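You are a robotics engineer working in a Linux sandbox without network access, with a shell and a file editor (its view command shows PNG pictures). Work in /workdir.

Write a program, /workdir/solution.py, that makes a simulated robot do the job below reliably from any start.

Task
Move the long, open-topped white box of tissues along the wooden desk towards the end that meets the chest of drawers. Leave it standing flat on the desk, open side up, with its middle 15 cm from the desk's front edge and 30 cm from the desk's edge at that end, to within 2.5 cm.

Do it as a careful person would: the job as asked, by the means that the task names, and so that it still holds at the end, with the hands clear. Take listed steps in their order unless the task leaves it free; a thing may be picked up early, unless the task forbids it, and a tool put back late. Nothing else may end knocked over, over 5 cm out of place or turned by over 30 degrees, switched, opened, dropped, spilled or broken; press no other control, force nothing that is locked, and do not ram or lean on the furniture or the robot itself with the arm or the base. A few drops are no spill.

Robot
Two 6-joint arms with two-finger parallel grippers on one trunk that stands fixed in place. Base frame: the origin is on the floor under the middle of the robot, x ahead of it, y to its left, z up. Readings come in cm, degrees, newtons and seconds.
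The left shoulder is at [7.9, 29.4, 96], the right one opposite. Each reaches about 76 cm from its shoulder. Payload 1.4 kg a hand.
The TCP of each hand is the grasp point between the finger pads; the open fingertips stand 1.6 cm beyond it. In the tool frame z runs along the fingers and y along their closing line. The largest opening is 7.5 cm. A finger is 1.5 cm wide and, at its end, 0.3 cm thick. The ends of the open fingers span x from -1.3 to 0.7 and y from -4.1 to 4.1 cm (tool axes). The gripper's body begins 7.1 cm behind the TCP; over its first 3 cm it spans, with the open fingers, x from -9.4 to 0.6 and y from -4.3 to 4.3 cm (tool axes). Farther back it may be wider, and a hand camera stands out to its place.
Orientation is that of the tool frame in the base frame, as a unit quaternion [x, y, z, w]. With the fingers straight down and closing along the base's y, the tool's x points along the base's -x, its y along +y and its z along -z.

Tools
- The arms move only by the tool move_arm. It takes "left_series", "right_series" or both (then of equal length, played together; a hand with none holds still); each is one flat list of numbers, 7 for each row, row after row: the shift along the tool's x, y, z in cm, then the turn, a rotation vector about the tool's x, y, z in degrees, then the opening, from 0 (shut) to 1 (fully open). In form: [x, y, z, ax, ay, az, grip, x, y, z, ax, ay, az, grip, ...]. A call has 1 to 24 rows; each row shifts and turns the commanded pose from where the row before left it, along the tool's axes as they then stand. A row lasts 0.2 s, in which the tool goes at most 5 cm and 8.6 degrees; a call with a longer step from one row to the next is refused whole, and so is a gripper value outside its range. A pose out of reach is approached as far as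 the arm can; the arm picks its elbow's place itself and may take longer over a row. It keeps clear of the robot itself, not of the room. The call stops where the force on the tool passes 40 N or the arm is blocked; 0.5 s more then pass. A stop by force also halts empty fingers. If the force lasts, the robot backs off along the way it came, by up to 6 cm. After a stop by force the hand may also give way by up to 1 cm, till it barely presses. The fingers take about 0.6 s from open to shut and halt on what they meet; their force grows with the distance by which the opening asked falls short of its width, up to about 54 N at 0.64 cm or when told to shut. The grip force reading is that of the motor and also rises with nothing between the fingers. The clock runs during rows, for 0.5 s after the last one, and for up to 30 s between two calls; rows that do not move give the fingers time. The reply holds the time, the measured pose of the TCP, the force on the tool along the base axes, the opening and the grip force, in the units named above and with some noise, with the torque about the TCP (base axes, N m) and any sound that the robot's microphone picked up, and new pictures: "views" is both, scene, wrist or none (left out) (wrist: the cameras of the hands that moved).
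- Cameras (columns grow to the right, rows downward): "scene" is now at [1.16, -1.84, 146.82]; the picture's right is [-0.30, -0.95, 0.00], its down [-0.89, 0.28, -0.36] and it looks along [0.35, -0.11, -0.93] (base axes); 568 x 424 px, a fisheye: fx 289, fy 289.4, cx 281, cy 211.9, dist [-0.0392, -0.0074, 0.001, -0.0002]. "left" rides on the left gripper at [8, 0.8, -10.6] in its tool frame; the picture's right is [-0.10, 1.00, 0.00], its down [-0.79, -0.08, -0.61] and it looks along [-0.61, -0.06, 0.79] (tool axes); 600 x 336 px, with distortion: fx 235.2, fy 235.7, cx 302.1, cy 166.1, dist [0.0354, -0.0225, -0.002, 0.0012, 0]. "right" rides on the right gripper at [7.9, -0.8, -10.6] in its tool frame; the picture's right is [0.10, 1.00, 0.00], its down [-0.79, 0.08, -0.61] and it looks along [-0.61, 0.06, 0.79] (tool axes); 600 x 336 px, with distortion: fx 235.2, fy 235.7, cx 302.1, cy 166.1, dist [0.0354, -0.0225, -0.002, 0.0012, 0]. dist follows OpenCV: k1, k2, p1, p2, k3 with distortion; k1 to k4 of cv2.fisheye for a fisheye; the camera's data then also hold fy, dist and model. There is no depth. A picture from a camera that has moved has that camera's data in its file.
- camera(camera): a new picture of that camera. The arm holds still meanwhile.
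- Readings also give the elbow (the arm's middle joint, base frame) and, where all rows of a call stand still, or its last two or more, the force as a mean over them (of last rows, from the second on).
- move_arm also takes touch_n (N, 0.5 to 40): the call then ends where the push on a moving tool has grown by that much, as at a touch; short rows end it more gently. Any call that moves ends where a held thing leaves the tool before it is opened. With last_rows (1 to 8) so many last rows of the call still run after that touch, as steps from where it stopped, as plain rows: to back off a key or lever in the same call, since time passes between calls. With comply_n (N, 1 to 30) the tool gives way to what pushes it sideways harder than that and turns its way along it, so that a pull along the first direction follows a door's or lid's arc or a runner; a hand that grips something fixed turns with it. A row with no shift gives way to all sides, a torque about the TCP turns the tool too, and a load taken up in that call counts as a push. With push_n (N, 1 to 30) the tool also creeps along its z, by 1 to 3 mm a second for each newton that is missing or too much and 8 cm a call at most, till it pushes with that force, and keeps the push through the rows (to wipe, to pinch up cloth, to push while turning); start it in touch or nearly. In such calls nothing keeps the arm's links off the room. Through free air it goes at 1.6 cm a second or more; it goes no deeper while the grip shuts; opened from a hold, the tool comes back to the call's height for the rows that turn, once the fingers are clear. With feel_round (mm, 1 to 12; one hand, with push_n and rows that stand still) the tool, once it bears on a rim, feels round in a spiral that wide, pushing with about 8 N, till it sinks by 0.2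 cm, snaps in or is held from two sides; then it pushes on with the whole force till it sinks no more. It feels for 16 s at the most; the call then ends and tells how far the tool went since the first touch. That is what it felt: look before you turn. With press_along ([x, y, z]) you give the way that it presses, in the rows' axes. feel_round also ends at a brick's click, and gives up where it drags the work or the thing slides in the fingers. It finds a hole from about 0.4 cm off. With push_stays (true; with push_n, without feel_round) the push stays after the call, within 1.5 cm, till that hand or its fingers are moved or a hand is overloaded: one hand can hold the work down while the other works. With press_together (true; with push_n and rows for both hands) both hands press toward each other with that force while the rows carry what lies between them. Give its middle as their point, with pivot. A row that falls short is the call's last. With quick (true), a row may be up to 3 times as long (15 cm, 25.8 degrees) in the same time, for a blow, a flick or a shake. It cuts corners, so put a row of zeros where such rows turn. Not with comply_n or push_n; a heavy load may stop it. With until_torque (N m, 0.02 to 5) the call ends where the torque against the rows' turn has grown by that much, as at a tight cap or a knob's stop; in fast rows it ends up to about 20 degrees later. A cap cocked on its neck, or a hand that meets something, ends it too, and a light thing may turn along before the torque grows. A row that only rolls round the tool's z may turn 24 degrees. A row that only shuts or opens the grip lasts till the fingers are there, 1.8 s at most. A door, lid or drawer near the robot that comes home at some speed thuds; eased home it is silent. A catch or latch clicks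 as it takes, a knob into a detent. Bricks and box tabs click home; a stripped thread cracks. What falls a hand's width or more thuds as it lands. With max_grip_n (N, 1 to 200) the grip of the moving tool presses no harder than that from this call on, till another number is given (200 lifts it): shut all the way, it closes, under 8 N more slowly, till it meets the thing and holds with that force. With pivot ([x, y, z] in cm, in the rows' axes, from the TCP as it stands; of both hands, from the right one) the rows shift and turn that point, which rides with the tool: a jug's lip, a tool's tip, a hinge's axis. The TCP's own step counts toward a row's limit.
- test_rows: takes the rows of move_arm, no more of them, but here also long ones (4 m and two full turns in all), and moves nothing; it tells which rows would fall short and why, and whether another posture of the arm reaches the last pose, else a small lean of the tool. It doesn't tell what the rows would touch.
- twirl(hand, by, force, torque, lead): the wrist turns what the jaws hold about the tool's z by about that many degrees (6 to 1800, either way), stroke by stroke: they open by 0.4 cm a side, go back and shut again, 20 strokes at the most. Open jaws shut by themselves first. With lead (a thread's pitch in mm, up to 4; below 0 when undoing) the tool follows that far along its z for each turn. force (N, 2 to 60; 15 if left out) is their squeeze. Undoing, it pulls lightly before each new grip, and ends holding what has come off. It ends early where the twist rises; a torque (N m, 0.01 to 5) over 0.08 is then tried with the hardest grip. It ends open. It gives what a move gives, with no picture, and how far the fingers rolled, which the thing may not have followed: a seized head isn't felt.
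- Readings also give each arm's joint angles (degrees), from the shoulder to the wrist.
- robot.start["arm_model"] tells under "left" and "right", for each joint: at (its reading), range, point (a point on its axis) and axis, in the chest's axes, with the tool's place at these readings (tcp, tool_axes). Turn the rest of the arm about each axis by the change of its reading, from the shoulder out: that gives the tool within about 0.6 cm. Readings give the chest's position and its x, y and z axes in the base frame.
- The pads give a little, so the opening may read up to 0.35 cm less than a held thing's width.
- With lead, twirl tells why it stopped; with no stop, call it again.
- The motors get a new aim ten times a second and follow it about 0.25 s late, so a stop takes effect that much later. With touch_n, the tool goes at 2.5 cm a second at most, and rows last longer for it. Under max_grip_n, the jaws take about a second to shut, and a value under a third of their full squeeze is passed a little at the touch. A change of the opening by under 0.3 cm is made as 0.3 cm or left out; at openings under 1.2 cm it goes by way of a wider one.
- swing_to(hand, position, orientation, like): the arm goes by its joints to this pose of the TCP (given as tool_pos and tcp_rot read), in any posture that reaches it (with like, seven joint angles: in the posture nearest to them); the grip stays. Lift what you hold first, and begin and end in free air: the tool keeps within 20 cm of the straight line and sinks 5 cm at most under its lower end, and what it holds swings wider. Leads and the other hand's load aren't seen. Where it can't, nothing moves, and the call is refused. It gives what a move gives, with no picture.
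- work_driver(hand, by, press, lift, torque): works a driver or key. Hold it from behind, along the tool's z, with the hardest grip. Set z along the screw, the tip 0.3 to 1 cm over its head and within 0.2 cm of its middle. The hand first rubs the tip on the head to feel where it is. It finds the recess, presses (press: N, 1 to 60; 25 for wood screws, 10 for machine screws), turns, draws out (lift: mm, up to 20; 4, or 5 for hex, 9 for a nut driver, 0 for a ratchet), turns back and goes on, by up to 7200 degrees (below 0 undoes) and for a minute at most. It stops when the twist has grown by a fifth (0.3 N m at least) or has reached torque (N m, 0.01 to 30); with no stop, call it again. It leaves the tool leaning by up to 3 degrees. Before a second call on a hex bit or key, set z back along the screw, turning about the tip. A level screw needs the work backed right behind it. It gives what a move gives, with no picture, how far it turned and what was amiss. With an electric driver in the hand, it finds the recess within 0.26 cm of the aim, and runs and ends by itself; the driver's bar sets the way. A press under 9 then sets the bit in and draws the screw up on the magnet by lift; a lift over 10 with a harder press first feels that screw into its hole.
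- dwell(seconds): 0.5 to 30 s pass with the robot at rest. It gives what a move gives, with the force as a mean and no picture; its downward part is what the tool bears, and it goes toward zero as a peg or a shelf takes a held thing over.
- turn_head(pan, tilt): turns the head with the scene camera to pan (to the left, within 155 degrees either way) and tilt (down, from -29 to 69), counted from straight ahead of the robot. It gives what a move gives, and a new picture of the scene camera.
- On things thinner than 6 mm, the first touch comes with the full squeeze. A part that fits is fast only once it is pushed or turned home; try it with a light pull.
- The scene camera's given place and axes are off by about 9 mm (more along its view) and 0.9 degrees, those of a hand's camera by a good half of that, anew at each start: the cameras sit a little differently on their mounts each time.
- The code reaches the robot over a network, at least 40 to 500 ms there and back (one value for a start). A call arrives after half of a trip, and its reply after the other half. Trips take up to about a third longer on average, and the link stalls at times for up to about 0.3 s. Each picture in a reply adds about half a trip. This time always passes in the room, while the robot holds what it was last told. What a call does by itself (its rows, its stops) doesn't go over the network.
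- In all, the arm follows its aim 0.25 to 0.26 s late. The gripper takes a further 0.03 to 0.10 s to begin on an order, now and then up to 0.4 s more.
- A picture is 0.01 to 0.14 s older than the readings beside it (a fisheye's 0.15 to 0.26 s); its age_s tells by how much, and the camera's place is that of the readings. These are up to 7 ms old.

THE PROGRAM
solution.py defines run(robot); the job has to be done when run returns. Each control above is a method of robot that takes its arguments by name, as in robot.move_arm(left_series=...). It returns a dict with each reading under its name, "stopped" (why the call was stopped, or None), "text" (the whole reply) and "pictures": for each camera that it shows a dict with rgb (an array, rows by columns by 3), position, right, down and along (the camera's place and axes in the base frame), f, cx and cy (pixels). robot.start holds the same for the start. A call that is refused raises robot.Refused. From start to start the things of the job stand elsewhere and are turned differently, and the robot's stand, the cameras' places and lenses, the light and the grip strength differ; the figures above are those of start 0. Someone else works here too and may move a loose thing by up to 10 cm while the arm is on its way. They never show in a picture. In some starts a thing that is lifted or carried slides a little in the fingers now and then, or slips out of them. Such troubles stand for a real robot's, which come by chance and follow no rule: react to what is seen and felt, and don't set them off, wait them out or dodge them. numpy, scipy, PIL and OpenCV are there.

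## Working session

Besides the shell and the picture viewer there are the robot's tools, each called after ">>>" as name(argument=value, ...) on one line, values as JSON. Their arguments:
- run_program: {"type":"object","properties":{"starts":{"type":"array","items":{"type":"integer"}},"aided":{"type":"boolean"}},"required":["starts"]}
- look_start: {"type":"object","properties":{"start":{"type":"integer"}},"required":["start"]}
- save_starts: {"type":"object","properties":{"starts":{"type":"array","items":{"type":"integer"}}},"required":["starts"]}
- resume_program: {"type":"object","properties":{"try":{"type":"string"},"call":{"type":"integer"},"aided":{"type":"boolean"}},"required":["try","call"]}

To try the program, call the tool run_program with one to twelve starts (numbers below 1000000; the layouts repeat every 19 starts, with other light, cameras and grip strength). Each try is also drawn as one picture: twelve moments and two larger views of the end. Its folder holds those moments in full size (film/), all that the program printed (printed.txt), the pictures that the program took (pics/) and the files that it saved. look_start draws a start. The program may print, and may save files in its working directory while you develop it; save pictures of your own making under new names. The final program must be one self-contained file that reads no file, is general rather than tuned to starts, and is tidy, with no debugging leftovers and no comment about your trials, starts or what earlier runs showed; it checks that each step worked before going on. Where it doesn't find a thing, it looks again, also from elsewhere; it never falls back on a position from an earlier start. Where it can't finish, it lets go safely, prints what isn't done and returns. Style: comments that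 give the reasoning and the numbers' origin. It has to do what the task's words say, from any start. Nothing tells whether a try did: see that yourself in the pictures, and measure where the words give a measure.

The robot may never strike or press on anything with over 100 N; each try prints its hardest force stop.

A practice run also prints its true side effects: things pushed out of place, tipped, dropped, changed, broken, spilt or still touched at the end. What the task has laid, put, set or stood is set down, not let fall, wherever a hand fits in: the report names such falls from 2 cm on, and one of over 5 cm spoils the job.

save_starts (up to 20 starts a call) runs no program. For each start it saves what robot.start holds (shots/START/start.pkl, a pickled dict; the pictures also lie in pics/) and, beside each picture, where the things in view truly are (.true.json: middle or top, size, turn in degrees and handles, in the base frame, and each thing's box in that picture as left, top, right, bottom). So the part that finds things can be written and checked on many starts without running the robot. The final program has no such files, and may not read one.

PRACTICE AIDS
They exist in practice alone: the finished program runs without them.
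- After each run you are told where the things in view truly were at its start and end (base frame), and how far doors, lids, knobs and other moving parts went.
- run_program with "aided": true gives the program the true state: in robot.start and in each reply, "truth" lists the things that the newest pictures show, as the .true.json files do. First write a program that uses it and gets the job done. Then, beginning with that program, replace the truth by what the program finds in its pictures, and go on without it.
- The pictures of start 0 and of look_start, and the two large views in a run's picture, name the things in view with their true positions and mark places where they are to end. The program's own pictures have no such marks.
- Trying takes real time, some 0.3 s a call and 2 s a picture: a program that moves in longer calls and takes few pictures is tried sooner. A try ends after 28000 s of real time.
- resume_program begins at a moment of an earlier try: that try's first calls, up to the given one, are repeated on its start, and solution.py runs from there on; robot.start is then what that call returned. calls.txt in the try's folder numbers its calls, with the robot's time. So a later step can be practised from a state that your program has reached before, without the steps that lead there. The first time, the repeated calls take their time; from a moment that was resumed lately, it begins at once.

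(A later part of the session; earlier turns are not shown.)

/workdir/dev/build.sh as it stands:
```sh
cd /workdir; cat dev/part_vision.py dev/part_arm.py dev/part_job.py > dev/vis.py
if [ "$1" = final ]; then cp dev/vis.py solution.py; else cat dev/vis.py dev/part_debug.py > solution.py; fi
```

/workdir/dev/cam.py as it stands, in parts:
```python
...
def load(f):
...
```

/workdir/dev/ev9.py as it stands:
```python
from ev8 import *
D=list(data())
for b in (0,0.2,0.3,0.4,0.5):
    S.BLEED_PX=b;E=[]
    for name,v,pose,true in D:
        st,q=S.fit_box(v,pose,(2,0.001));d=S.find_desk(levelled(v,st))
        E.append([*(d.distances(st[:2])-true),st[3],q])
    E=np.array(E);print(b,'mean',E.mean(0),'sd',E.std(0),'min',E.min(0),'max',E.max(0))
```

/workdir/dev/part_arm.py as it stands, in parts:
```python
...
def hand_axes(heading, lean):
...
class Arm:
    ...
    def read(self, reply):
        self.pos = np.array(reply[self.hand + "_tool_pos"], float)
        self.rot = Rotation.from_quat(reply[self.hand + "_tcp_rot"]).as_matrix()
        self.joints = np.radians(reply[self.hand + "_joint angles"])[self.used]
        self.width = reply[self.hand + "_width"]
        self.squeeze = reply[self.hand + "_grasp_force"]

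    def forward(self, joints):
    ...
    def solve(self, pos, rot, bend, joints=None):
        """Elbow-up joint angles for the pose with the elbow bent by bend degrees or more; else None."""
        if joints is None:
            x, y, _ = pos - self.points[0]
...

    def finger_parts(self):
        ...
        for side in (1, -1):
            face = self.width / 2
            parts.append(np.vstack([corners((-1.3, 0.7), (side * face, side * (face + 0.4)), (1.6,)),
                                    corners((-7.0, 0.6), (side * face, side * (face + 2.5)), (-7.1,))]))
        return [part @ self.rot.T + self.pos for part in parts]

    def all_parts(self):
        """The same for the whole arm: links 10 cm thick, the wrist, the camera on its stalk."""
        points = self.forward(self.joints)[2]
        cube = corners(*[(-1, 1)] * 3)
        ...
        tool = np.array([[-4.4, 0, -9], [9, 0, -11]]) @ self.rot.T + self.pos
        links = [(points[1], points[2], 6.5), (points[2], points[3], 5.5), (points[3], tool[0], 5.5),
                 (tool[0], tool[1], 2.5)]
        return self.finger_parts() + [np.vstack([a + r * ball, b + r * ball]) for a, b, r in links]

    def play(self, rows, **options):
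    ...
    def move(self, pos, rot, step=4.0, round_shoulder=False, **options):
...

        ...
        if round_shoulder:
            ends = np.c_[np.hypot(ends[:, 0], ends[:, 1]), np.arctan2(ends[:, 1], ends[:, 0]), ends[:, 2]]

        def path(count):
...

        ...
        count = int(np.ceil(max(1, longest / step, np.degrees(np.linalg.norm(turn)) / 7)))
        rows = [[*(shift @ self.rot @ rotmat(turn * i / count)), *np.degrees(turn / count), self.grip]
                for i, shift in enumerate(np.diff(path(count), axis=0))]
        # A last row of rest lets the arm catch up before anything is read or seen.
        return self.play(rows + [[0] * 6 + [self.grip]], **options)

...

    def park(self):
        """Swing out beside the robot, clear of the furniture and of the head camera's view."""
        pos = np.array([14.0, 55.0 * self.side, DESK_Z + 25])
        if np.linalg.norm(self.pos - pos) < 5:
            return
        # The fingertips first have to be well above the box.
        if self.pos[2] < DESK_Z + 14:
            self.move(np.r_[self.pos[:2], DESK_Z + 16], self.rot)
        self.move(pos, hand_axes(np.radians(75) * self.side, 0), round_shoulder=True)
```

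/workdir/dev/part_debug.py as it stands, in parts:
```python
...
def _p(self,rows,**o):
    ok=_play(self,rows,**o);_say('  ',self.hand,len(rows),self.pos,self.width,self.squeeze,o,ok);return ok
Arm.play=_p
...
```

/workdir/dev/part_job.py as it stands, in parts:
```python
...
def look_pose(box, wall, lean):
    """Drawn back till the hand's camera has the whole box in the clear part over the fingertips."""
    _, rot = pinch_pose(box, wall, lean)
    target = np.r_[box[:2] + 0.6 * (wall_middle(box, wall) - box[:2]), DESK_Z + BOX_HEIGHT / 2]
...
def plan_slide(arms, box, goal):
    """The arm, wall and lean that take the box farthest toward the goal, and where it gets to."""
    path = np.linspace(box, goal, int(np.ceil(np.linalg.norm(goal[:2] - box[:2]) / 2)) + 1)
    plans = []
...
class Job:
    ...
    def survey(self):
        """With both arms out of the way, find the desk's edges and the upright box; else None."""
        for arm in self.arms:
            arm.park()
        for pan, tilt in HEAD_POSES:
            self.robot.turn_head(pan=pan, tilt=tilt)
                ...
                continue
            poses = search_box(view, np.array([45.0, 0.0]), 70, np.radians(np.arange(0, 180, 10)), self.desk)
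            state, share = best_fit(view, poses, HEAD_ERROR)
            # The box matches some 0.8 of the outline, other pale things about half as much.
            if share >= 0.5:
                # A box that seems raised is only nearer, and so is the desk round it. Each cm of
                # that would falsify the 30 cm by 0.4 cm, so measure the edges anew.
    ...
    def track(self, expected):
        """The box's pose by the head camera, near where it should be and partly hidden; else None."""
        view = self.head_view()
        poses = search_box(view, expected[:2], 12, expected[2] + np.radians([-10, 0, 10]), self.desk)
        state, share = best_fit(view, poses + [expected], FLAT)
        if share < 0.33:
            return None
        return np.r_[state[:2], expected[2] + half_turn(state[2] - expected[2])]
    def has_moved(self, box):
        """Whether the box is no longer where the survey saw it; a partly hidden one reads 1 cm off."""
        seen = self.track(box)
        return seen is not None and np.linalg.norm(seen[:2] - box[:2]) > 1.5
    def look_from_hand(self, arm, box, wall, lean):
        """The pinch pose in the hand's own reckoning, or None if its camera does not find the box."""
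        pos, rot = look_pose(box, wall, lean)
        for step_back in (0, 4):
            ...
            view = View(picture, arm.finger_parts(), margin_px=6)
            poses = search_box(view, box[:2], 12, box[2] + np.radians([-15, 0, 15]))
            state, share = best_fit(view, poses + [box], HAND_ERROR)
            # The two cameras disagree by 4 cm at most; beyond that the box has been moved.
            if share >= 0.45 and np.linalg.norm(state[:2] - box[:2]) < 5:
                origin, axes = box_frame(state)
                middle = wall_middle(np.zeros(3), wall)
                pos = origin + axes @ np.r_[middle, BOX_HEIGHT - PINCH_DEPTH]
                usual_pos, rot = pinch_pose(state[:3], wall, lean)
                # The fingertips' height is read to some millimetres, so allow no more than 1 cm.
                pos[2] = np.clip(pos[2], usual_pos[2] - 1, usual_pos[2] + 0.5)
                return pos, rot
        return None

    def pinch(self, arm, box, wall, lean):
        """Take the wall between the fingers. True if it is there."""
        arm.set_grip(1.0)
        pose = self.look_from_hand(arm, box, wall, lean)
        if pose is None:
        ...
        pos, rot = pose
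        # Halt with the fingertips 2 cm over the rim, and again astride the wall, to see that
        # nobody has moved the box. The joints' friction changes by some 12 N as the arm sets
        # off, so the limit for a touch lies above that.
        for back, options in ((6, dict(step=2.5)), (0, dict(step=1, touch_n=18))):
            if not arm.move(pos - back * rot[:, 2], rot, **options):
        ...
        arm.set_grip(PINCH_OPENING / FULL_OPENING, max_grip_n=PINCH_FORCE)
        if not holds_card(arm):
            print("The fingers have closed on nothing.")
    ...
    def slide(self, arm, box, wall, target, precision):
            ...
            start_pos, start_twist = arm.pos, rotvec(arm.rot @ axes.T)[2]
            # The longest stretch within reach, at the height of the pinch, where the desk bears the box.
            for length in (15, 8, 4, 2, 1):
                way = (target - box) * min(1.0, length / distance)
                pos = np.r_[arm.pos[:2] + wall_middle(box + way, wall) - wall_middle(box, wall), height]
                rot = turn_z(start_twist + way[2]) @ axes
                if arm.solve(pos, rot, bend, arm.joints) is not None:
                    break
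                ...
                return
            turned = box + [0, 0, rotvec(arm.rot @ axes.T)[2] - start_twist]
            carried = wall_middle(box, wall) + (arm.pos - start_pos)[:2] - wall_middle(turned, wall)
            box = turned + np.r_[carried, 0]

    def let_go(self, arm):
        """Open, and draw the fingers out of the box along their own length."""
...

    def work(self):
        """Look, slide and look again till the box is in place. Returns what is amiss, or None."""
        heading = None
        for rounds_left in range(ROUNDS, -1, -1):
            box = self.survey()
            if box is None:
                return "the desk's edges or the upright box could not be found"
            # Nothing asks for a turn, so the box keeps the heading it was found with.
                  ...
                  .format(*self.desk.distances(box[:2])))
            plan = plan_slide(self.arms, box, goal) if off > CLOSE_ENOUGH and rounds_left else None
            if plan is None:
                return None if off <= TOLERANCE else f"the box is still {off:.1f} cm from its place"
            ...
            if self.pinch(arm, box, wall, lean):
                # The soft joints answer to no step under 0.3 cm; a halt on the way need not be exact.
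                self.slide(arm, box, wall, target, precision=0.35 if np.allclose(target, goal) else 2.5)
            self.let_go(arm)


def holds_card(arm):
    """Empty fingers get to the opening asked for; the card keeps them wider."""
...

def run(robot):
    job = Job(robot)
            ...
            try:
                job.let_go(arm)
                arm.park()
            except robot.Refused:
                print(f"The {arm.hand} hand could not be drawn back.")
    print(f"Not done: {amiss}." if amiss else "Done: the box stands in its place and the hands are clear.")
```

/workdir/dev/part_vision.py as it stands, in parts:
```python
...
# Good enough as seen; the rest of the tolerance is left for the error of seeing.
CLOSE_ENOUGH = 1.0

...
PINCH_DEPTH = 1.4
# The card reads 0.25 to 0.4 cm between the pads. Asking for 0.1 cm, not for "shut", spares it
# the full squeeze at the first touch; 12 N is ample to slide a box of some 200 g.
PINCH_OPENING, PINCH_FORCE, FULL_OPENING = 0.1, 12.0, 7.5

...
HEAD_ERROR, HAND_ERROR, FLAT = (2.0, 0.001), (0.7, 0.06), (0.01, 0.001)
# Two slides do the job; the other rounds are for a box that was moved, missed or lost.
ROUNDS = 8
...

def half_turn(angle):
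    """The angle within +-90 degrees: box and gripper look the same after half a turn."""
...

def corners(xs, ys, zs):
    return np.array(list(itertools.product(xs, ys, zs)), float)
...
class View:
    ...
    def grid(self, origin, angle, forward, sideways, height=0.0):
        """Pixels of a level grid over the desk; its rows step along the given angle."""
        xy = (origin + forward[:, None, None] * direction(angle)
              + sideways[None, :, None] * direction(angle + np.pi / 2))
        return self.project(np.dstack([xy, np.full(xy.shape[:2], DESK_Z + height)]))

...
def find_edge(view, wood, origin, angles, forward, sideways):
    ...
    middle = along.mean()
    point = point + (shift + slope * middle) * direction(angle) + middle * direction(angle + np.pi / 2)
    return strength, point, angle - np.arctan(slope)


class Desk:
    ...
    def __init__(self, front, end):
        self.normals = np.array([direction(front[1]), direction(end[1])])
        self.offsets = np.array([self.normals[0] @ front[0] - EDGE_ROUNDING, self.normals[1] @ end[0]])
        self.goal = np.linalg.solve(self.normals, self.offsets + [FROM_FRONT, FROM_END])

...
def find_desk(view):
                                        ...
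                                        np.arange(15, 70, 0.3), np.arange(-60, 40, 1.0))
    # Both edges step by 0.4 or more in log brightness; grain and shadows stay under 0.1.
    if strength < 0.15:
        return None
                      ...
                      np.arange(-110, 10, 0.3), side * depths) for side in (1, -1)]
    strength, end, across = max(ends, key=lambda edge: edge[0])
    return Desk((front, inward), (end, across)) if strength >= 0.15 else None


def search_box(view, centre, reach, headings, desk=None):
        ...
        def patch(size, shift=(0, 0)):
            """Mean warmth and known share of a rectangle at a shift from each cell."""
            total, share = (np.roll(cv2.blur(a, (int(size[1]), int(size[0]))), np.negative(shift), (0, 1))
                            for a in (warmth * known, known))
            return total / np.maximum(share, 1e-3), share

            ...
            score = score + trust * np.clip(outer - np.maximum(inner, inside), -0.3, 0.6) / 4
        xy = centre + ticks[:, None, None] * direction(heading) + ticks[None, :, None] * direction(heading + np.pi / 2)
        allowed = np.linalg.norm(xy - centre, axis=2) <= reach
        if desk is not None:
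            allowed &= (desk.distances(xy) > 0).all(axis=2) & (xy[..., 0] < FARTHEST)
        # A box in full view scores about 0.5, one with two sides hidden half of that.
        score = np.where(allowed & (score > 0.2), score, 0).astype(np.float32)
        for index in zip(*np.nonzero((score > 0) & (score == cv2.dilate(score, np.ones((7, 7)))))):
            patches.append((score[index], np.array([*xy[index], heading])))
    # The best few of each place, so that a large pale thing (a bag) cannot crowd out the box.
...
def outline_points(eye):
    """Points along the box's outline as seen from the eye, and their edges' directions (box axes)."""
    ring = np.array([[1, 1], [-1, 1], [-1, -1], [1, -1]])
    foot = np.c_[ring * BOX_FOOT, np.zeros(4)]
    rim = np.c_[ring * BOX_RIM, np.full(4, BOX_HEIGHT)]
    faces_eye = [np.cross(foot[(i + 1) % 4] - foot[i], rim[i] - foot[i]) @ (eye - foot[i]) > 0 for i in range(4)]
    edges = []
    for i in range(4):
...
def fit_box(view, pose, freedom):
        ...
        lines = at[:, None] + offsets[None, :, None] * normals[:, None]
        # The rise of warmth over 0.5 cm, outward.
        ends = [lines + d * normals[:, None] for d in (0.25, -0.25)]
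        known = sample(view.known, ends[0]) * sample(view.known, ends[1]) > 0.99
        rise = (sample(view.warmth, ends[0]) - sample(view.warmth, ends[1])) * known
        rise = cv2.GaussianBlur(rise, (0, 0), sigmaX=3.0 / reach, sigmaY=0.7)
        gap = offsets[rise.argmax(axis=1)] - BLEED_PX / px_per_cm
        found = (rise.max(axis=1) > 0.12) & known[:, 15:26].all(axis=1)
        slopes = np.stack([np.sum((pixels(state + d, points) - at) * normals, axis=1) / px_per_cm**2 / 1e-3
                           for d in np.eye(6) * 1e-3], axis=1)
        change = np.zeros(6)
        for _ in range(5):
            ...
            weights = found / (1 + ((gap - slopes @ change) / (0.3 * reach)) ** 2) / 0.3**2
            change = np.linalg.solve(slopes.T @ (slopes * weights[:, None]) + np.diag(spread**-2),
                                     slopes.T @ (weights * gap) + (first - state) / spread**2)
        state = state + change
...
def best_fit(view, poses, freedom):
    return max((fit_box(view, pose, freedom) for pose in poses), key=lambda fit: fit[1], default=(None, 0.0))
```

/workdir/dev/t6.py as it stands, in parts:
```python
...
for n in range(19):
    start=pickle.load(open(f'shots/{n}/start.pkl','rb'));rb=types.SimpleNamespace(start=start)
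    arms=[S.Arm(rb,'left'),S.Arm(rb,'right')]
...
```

View /workdir/runs/010_start42/film.png

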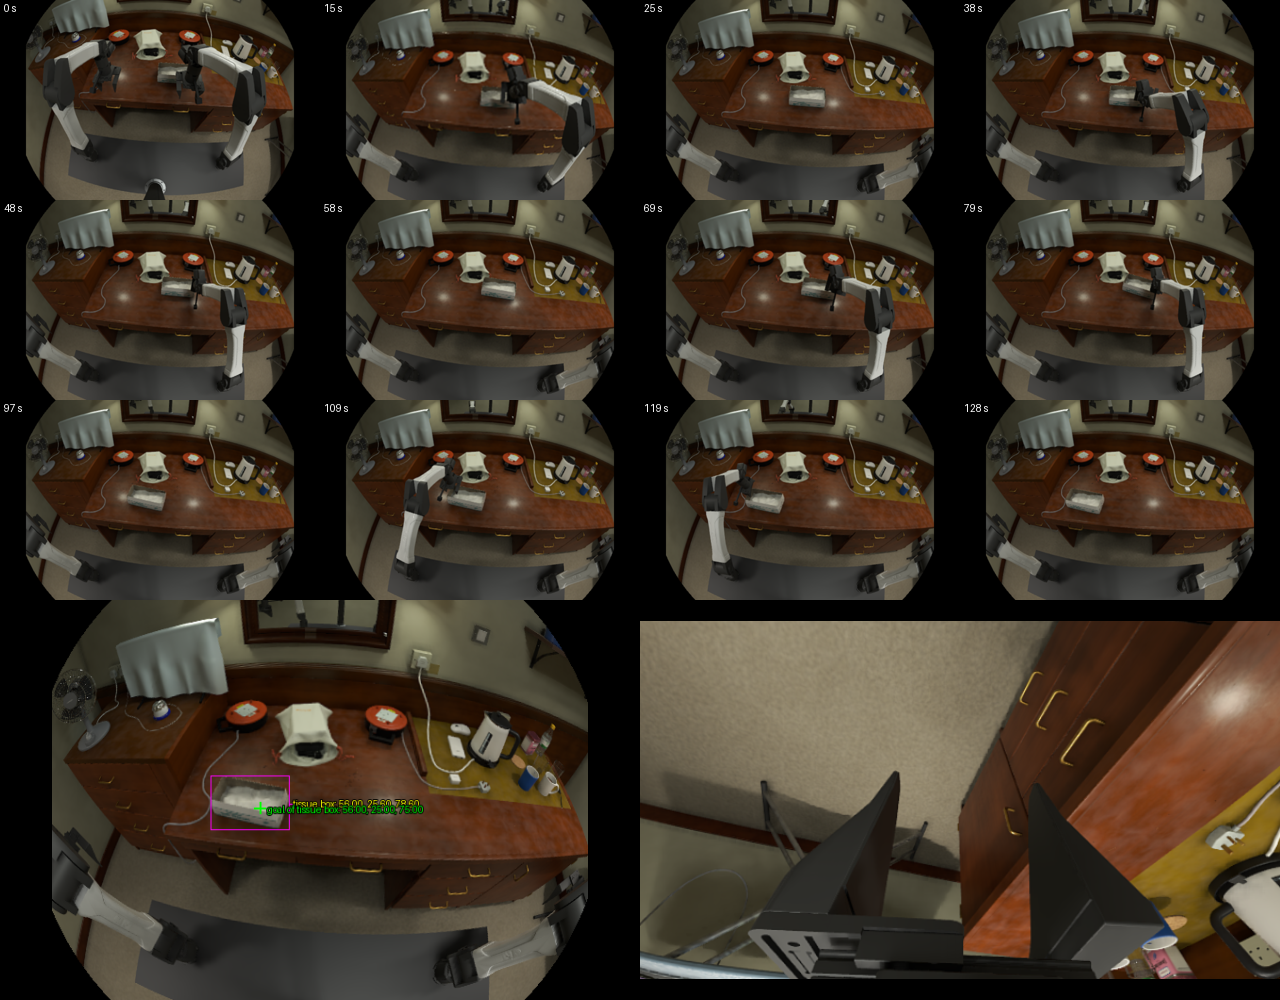

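```bash
cd /workdir && python - <<'EOF'
import pickle,numpy as np
from scipy.spatial.transform import Rotation
z=[];f=[]
for n in range(19):
    s=pickle.load(open(f'shots/{n}/start.pkl','rb'))
    for h in ('left','right'):
        z.append(s[h+'_tool_pos'][2]);f.append(Rotation.from_quat(s[h+'_tcp_rot']).as_matrix()[2,2])
print('start z',min(z),max(z),'finger z',min(f),max(f))
def edit(p,pairs):
    s=open(p).read()
    for a,b in pairs:
        assert s.count(a)==1,(p,a,s.count(a))
        s=s.replace(a,b)
    open(p,'w').write(s)
edit('dev/part_vision.py',[
('CLOSE_ENOUGH = 1.0','CLOSE_ENOUGH = 1.2'),
('''# The card reads 0.25 to 0.4 cm between the pads. Asking for 0.1 cm, not for "shut", spares it
# the full squeeze at the first touch; 12 N is ample to slide a box of some 200 g.
''','''# The wall keeps the pads some 0.3 cm apart. Asking for 0.1 cm, not for "shut", spares it the
# full squeeze at the first touch; 12 N is ample to slide a box of some 200 g.
'''),
('''    point = point + (shift + slope * middle) * direction(angle) + middle * direction(angle + np.pi / 2)
    return strength, point, angle - np.arctan(slope)
''','''    point = point + (shift + slope * middle) * direction(angle) + middle * across(angle)
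    return strength, point, angle - np.arctan(slope)
'''),
('''def half_turn(angle):''','''def across(angle):
    return direction(angle + np.pi / 2)


def half_turn(angle):'''),
('''        xy = (origin + forward[:, None, None] * direction(angle)
              + sideways[None, :, None] * direction(angle + np.pi / 2))
''','''        xy = level_grid(origin, angle, forward, sideways)
'''),
('''        """Pixels of a level grid over the desk; its rows step along the given angle."""
''','''        """Pixels of a level grid at this height over the desk."""
'''),
('''def corners(xs, ys, zs):''','''def level_grid(origin, angle, forward, sideways):
    """Points (x, y) whose rows step along the angle and whose columns step across it."""
    return origin + forward[:, None, None] * direction(angle) + sideways[:, None] * across(angle)


def corners(xs, ys, zs):'''),
('''        xy = centre + ticks[:, None, None] * direction(heading) + ticks[None, :, None] * direction(heading + np.pi / 2)
''','''        xy = level_grid(centre, heading, ticks, ticks)
'''),
('''    strength, end, across = max(ends, key=lambda edge: edge[0])
    return Desk((front, inward), (end, across)) if strength >= 0.15 else None
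''','''    strength, end, lengthwise = max(ends, key=lambda edge: edge[0])
    return Desk((front, inward), (end, lengthwise)) if strength >= 0.15 else None
'''),
('''    # Both edges step by 0.4 or more in log brightness; grain and shadows stay under 0.1.
''','''    # Wood that faces the light is about half as bright again (0.4); its grain gives under 0.1.
'''),
('''        self.offsets = np.array([self.normals[0] @ front[0] - EDGE_ROUNDING, self.normals[1] @ end[0]])
''','''        self.offsets = np.sum(self.normals * [front[0], end[0]], axis=1) - [EDGE_ROUNDING, 0]
'''),
('''            total, share = (np.roll(cv2.blur(a, (int(size[1]), int(size[0]))), np.negative(shift), (0, 1))
                            for a in (warmth * known, known))
''','''            kernel = (int(size[1]), int(size[0]))
            total, share = (np.roll(cv2.blur(a, kernel), np.negative(shift), (0, 1))
                            for a in (warmth * known, known))
'''),
('''        # A box in full view scores about 0.5, one with two sides hidden half of that.
''','''        # Card and wood differ by about 0.5 in warmth; two hidden sides leave half of that.
'''),
('''        for index in zip(*np.nonzero((score > 0) & (score == cv2.dilate(score, np.ones((7, 7)))))):
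''','''        peaks = (score > 0) & (score == cv2.dilate(score, np.ones((7, 7))))
        for index in zip(*np.nonzero(peaks)):
'''),
('''    """Points along the box's outline as seen from the eye, and their edges' directions (box axes)."""
''','''    """Points along the outline as seen from the eye, and their edges' directions (box axes)."""
'''),
('''    faces_eye = [np.cross(foot[(i + 1) % 4] - foot[i], rim[i] - foot[i]) @ (eye - foot[i]) > 0 for i in range(4)]
''','''    outward = np.cross(np.roll(foot, -1, axis=0) - foot, rim - foot)
    faces_eye = np.sum(outward * (eye - foot), axis=1) > 0
'''),
('''        origin, axes = box_frame(state)
        points, tangents = outline_points((view.position - origin) @ axes)
        at = pixels(state, points)
        normals = (pixels(state, points + 0.1 * tangents) - at)[:, ::-1] * [1, -1]
        normals /= np.linalg.norm(normals, axis=1)[:, None]
        normals *= np.sign(np.sum(normals * (at - pixels(state, np.array([0, 0, 3.0]))), axis=1))[:, None]
        px_per_cm = view.picture["f"] / np.linalg.norm(points @ axes.T + origin - view.position, axis=1)
        normals *= px_per_cm[:, None]
''','''        origin, axes = box_frame(state)
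        eye = (view.position - origin) @ axes
        points, tangents = outline_points(eye)
        at, middle = pixels(state, points), pixels(state, np.array([0, 0, BOX_HEIGHT / 2]))
        # The outline's normals in the picture, pointing outward and 1 cm long.
        px_per_cm = view.picture["f"] / np.linalg.norm(points - eye, axis=1)
        normals = (pixels(state, points + 0.1 * tangents) - at)[:, ::-1] * [1, -1]
        normals *= np.sign(np.sum(normals * (at - middle), axis=1))[:, None]
        normals *= (px_per_cm / np.linalg.norm(normals, axis=1))[:, None]
'''),
('''        # The rise of warmth over 0.5 cm, outward.
''','''        # The edge is where warmth grows most over 0.5 cm; a quarter of card to wood will do.
'''),
('''        rise = (sample(view.warmth, ends[0]) - sample(view.warmth, ends[1])) * known
        rise = cv2.GaussianBlur(rise, (0, 0), sigmaX=3.0 / reach, sigmaY=0.7)
        gap = offsets[rise.argmax(axis=1)] - BLEED_PX / px_per_cm
        found = (rise.max(axis=1) > 0.12) & known[:, 15:26].all(axis=1)
        slopes = np.stack([np.sum((pixels(state + d, points) - at) * normals, axis=1) / px_per_cm**2 / 1e-3
                           for d in np.eye(6) * 1e-3], axis=1)
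''','''        growth = (sample(view.warmth, ends[0]) - sample(view.warmth, ends[1])) * known
        growth = cv2.GaussianBlur(growth, (0, 0), sigmaX=3.0 / reach, sigmaY=0.7)
        gap = offsets[growth.argmax(axis=1)] - BLEED_PX / px_per_cm
        found = (growth.max(axis=1) > 0.12) & known[:, 15:26].all(axis=1)
        # How far (cm) each point goes outward for a change in each part of the state.
        shifts = np.array([(pixels(state + d, points) - at) / 1e-3 for d in np.eye(6) * 1e-3])
        slopes = (np.sum(shifts * normals, axis=2) / px_per_cm**2).T
'''),
('''            change = np.linalg.solve(slopes.T @ (slopes * weights[:, None]) + np.diag(spread**-2),
''','''            change = np.linalg.solve(slopes.T @ (slopes * weights[:, None]) + np.diag(spread**-2),
'''),
('''    return max((fit_box(view, pose, freedom) for pose in poses), key=lambda fit: fit[1], default=(None, 0.0))
''','''    fits = (fit_box(view, pose, freedom) for pose in poses)
    return max(fits, key=lambda fit: fit[1], default=(None, 0.0))
'''),
])
edit('dev/part_arm.py',[
('''        self.squeeze = reply[self.hand + "_grasp_force"]
''',''),
('''        """Elbow-up joint angles for the pose with the elbow bent by bend degrees or more; else None."""
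''','''        """Elbow-up joint angles for the pose, the elbow bent by bend degrees or more; or None."""
'''),
('''            face = self.width / 2
            parts.append(np.vstack([corners((-1.3, 0.7), (side * face, side * (face + 0.4)), (1.6,)),
                                    corners((-7.0, 0.6), (side * face, side * (face + 2.5)), (-7.1,))]))
''','''            face = side * self.width / 2
            parts.append(np.vstack([corners((-1.3, 0.7), (face, face + side * 0.4), (1.6,)),
                                    corners((-7.0, 0.6), (face, face + side * 2.5), (-7.1,))]))
'''),
('''        """The same for the whole arm: links 10 cm thick, the wrist, the camera on its stalk."""
''','''        """The same for the whole arm: its links, the wrist and the camera on its stalk."""
'''),
('''        links = [(points[1], points[2], 6.5), (points[2], points[3], 5.5), (points[3], tool[0], 5.5),
                 (tool[0], tool[1], 2.5)]
        return self.finger_parts() + [np.vstack([a + r * ball, b + r * ball]) for a, b, r in links]
''','''        links = [(points[1], points[2], 6.5), (points[2], points[3], 5.5),
                 (points[3], tool[0], 5.5), (tool[0], tool[1], 2.5)]
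        return self.finger_parts() + [np.vstack([a + r * ball, b + r * ball]) for a, b, r in links]
'''),
('''            ends = np.c_[np.hypot(ends[:, 0], ends[:, 1]), np.arctan2(ends[:, 1], ends[:, 0]), ends[:, 2]]
''','''            x, y, z = ends.T
            ends = np.c_[np.hypot(x, y), np.arctan2(y, x), z]
'''),
('''        rows = [[*(shift @ self.rot @ rotmat(turn * i / count)), *np.degrees(turn / count), self.grip]
                for i, shift in enumerate(np.diff(path(count), axis=0))]
''','''        turn /= count
        rows = [[*(shift @ self.rot @ rotmat(turn * i)), *np.degrees(turn), self.grip]
                for i, shift in enumerate(np.diff(path(count), axis=0))]
'''),
('''    def park(self):
        """Swing out beside the robot, clear of the furniture and of the head camera's view."""
        pos = np.array([14.0, 55.0 * self.side, DESK_Z + 25])
        if np.linalg.norm(self.pos - pos) < 5:
            return
        # The fingertips first have to be well above the box.
        if self.pos[2] < DESK_Z + 14:
            self.move(np.r_[self.pos[:2], DESK_Z + 16], self.rot)
        self.move(pos, hand_axes(np.radians(75) * self.side, 0), round_shoulder=True)
''','''    def holds_card(self):
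        """Empty fingers get to the opening asked for; the card keeps them wider."""
        return PINCH_OPENING + 0.07 < self.width < 1.5

    def park(self):
        """Let go and swing out beside the robot, out of the head camera's view. True if there.

        Each step is taken only once the readings show that the one before has worked.
        """
        pos = np.array([14.0, 55.0 * self.side, DESK_Z + 25])
        rot = hand_axes(np.radians(75) * self.side, 0)
        for _ in range(6):
            if self.grip < 1 or self.width < FULL_OPENING / 2:
                self.set_grip(1.0)
            elif self.pos[2] < DESK_Z + BOX_HEIGHT + 6:
                # Out of the box along the fingers' own length, till their tips are well over it.
                fingers, rise = self.rot[:, 2], DESK_Z + BOX_HEIGHT + 9 - self.pos[2]
                self.move(self.pos + fingers * rise / fingers[2], self.rot, step=2)
            elif np.linalg.norm(self.pos - pos) < 5:
                return True
            elif not self.move(pos, rot, round_shoulder=True):
                # Something is in the way, so pass over it.
                self.move(self.pos + [0, 0, 8], self.rot)
        return False
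'''),
])
s=open('dev/part_job.py').read()
i=s.index('    def let_go(self, arm):');j=s.index('    def work(self):')
s=s[:i]+s[j:]
i=s.index('def holds_card(arm):');j=s.index('def run(robot):')
s=s[:i]+s[j:]
s=s.replace('holds_card(arm)','arm.holds_card()')
open('dev/part_job.py','w').write(s)
edit('dev/part_job.py',[
('''    """Drawn back till the hand's camera has the whole box in the clear part over the fingertips."""
''','''    """Drawn back till the hand's camera has the whole box in view over the fingertips."""
'''),
('''    """The arm, wall and lean that take the box farthest toward the goal, and where it gets to."""
''','''    """The arm, wall and lean that take the box farthest toward the goal, and where it gets."""
'''),
('''        """With both arms out of the way, find the desk's edges and the upright box; else None."""
        for arm in self.arms:
            arm.park()
''','''        """Find the desk's edges and the upright box, turning the head if need be; or None."""
'''),
('''            poses = search_box(view, np.array([45.0, 0.0]), 70, np.radians(np.arange(0, 180, 10)), self.desk)
''','''            # All that the two arms can reach, and the box at any heading.
            headings = np.radians(np.arange(0, 180, 10))
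            poses = search_box(view, np.array([45.0, 0.0]), 70, headings, self.desk)
'''),
('''            # The box matches some 0.8 of the outline, other pale things about half as much.
            if share >= 0.5:
''','''            # A pale thing of another shape matches under half of the outline, and one of another
            # size only when raised or sunk by far more than the camera's error.
            if share >= 0.5 and abs(self.nearer + state[3]) < 6:
'''),
('''        """The box's pose by the head camera, near where it should be and partly hidden; else None."""
        view = self.head_view()
        poses = search_box(view, expected[:2], 12, expected[2] + np.radians([-10, 0, 10]), self.desk)
        state, share = best_fit(view, poses + [expected], FLAT)
        if share < 0.33:
''','''        """The partly hidden box's pose by the head camera, near where it should be; or None."""
        view = self.head_view()
        headings = expected[2] + np.radians([-10, 0, 10])
        poses = search_box(view, expected[:2], MOVED_AT_MOST, headings, self.desk)
        state, share = best_fit(view, poses + [expected], FLAT)
        # It takes a third of the outline, more than one side, to fix a pose.
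        if share < 0.33:
'''),
('''        """Whether the box is no longer where the survey saw it; a partly hidden one reads 1 cm off."""
''','''        """Whether the box has left its place, by more than a partial view can be off."""
'''),
('''        """The pinch pose in the hand's own reckoning, or None if its camera does not find the box."""
''','''        """The pinch pose in the hand's own reckoning, or None if its camera finds no box there."""
'''),
('''            poses = search_box(view, box[:2], 12, box[2] + np.radians([-15, 0, 15]))
''','''            poses = search_box(view, box[:2], MOVED_AT_MOST, box[2] + np.radians([-15, 0, 15]))
'''),
('''            # The two cameras disagree by 4 cm at most; beyond that the box has been moved.
''','''            # The two cameras' errors add up to some 4 cm; beyond that the box has been moved.
'''),
('''                # The fingertips' height is read to some millimetres, so allow no more than 1 cm.
''','''                # The fingertips' height is read to some millimetres, so follow the fit no farther.
'''),
('''        arm.set_grip(1.0)
        pose = self.look_from_hand''','''        pose = self.look_from_hand'''),
('''        # Halt with the fingertips 2 cm over the rim, and again astride the wall, to see that
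        # nobody has moved the box. The joints' friction changes by some 12 N as the arm sets
        # off, so the limit for a touch lies above that.
''','''        # Halt with the fingertips just over the rim, and again astride the wall, to see that
        # nobody has moved the box. The joints' friction shows in the force with up to 15 N,
        # so the limit for a touch lies above that.
'''),
('''            # The longest stretch within reach, at the height of the pinch, where the desk bears the box.
            for length in (15, 8, 4, 2, 1):
                way = (target - box) * min(1.0, length / distance)
                pos = np.r_[arm.pos[:2] + wall_middle(box + way, wall) - wall_middle(box, wall), height]
                rot = turn_z(start_twist + way[2]) @ axes
''','''            # The longest stretch within reach. At the height of the pinch the desk bears the box.
            for length in (15, 8, 4, 2, 1):
                way = (target - box) * min(1.0, length / distance)
                shift = wall_middle(box + way, wall) - wall_middle(box, wall)
                pos, rot = np.r_[start_pos[:2] + shift, height], turn_z(start_twist + way[2]) @ axes
'''),
('''            turned = box + [0, 0, rotvec(arm.rot @ axes.T)[2] - start_twist]
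            carried = wall_middle(box, wall) + (arm.pos - start_pos)[:2] - wall_middle(turned, wall)
            box = turned + np.r_[carried, 0]
''','''            # The wall has gone and turned with the hand; that tells where the box should be.
            held = wall_middle(box, wall) + (arm.pos - start_pos)[:2]
            heading = box[2] + rotvec(arm.rot @ axes.T)[2] - start_twist
            box = np.r_[held - wall_middle(np.r_[0, 0, heading], wall), heading]
'''),
('''        """Look, slide and look again till the box is in place. Returns what is amiss, or None."""
''','''        """Look, slide and look again till the box is in place. Returns what is amiss, if any."""
'''),
('''            box = self.survey()
            if box is None:
''','''            if not all([arm.park() for arm in self.arms]):
                return "a hand could not be drawn clear, and the box's place is unchecked"
            box = self.survey()
            if box is None:
'''),
('''            plan = plan_slide(self.arms, box, goal) if off > CLOSE_ENOUGH and rounds_left else None
''','''            plan = plan_slide(self.arms, box, goal) if off > CLOSE_ENOUGH and rounds_left else None
'''),
('''                # The soft joints answer to no step under 0.3 cm; a halt on the way need not be exact.
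                self.slide(arm, box, wall, target, precision=0.35 if np.allclose(target, goal) else 2.5)
            self.let_go(arm)
''','''                # The soft joints answer to no step under 0.3 cm; a halt on the way may be rough.
                self.slide(arm, box, wall, target, 0.35 if np.allclose(target, goal) else 2.5)
'''),
('''                job.let_go(arm)
                arm.park()
''','''                arm.park()
'''),
('''    print(f"Not done: {amiss}." if amiss else "Done: the box stands in its place and the hands are clear.")
''','''    print(f"Not done: {amiss}." if amiss else "Done: the box is in its place, the hands are clear.")
'''),
])
edit('dev/part_vision.py',[
('''# Two slides do the job;''','''# Someone may move the box by 10 cm, so it is sought that far, and a little more, from its place.
MOVED_AT_MOST = 12.0
# Two slides do the job;'''),
])
s=open('dev/part_debug.py').read().replace('self.squeeze',"self.last[self.hand+'_grasp_force']");open('dev/part_debug.py','w').write(s)
EOF
sh dev/build.sh final; awk 'length>100{print FILENAME": "FNR": "length}' solution.py; python -m pyflakes solution.py 2>&1 | head; sed -i 's/for b in (0,0.2,0.3,0.4,0.5)/for b in (0.5,)/' dev/ev9.py; python dev/ev9.py; cat solution.py | sed -n 1,60p
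```

```text
start z 90.48 101.99 finger z -0.9999820003239942 -0.9999000053997086
solution.py: 200: 101
solution.py: 495: 101
python3.13: No module named pyflakes
0.5 mean [ 0.04 -0.05 -0.09  0.83] sd [0.06 0.16 1.16 0.04] min [-0.06 -0.35 -1.62  0.75] max [0.16 0.27 2.91 0.91]
"""Slide the open box of tissues along the desk to its place near the chest of drawers.

The box is wider than the gripper opens, so a hand pinches one of its card walls and slides
it; the desk bears it all the way. The head camera measures the box against the desk's two
edges in one picture, with the box's own size as the ruler, so that the camera's mounting
error cancels. The hand's own camera guides the fingers onto the wall.

Lengths are in cm, angles in radians unless said otherwise. A box pose is (x, y, heading of
the long side).
"""
import itertools

import cv2
import numpy as np
from scipy.spatial.transform import Rotation

# The task's measures, to the middle of the box.
FROM_FRONT, FROM_END, TOLERANCE = 15.0, 30.0, 2.5
# Good enough as seen; the rest of the tolerance is left for the error of seeing.
CLOSE_ENOUGH = 1.2

# The furniture and the box as they are made. The box's top flaps stand up, the long ones
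# leaning in and the short ones out, so its foot and its rim differ (half length, half width).
DESK_Z = 75.0
BOX_HEIGHT = 7.2
BOX_FOOT, BOX_RIM = np.array([11.3, 5.9]), np.array([11.6, 5.4])
# The desk's front edge is rounded off: it juts out this far beyond its lit top.
EDGE_ROUNDING = 0.4
# In a blurred picture white card bleeds into dark wood: its edge shows half a pixel outside.
BLEED_PX = 0.5

# The TCP goes this far below the rim: the pads then lie on the card, and the fingertips
# end about level with the tissues, 3 cm down.
PINCH_DEPTH = 1.4
# The wall keeps the pads some 0.3 cm apart. Asking for 0.1 cm, not for "shut", spares it the
# full squeeze at the first touch; 12 N is ample to slide a box of some 200 g.
PINCH_OPENING, PINCH_FORCE, FULL_OPENING = 0.1, 12.0, 7.5

# No hand gets farther ahead than this: the shoulder's 8 cm and 76 cm of arm, slanting down.
FARTHEST = 80.0

# Head poses (pan, tilt in degrees): the first shows both the desk's end and the box's side of it.
HEAD_POSES = [(5, 52), (25, 56), (-20, 56), (5, 40), (-40, 50), (5, 66)]
# How far a fit may raise (cm) and tilt the box. The head camera's 9 mm and 0.9 degrees, at 60 cm,
# show as a rise of up to 2 cm; a hand's pose is off by some mm and 2 to 6 degrees. A partly
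# hidden box tells neither, and is fitted flat on the desk.
HEAD_ERROR, HAND_ERROR, FLAT = (2.0, 0.001), (0.7, 0.06), (0.01, 0.001)
# Someone may move the box by 10 cm, so it is sought that far, and a little more, from its place.
MOVED_AT_MOST = 12.0
# Two slides do the job; the other rounds are for a box that was moved, missed or lost.
ROUNDS = 8


def rotmat(vector):
    return Rotation.from_rotvec(vector).as_matrix()


def rotvec(matrix):
    return Rotation.from_matrix(matrix).as_rotvec()
```

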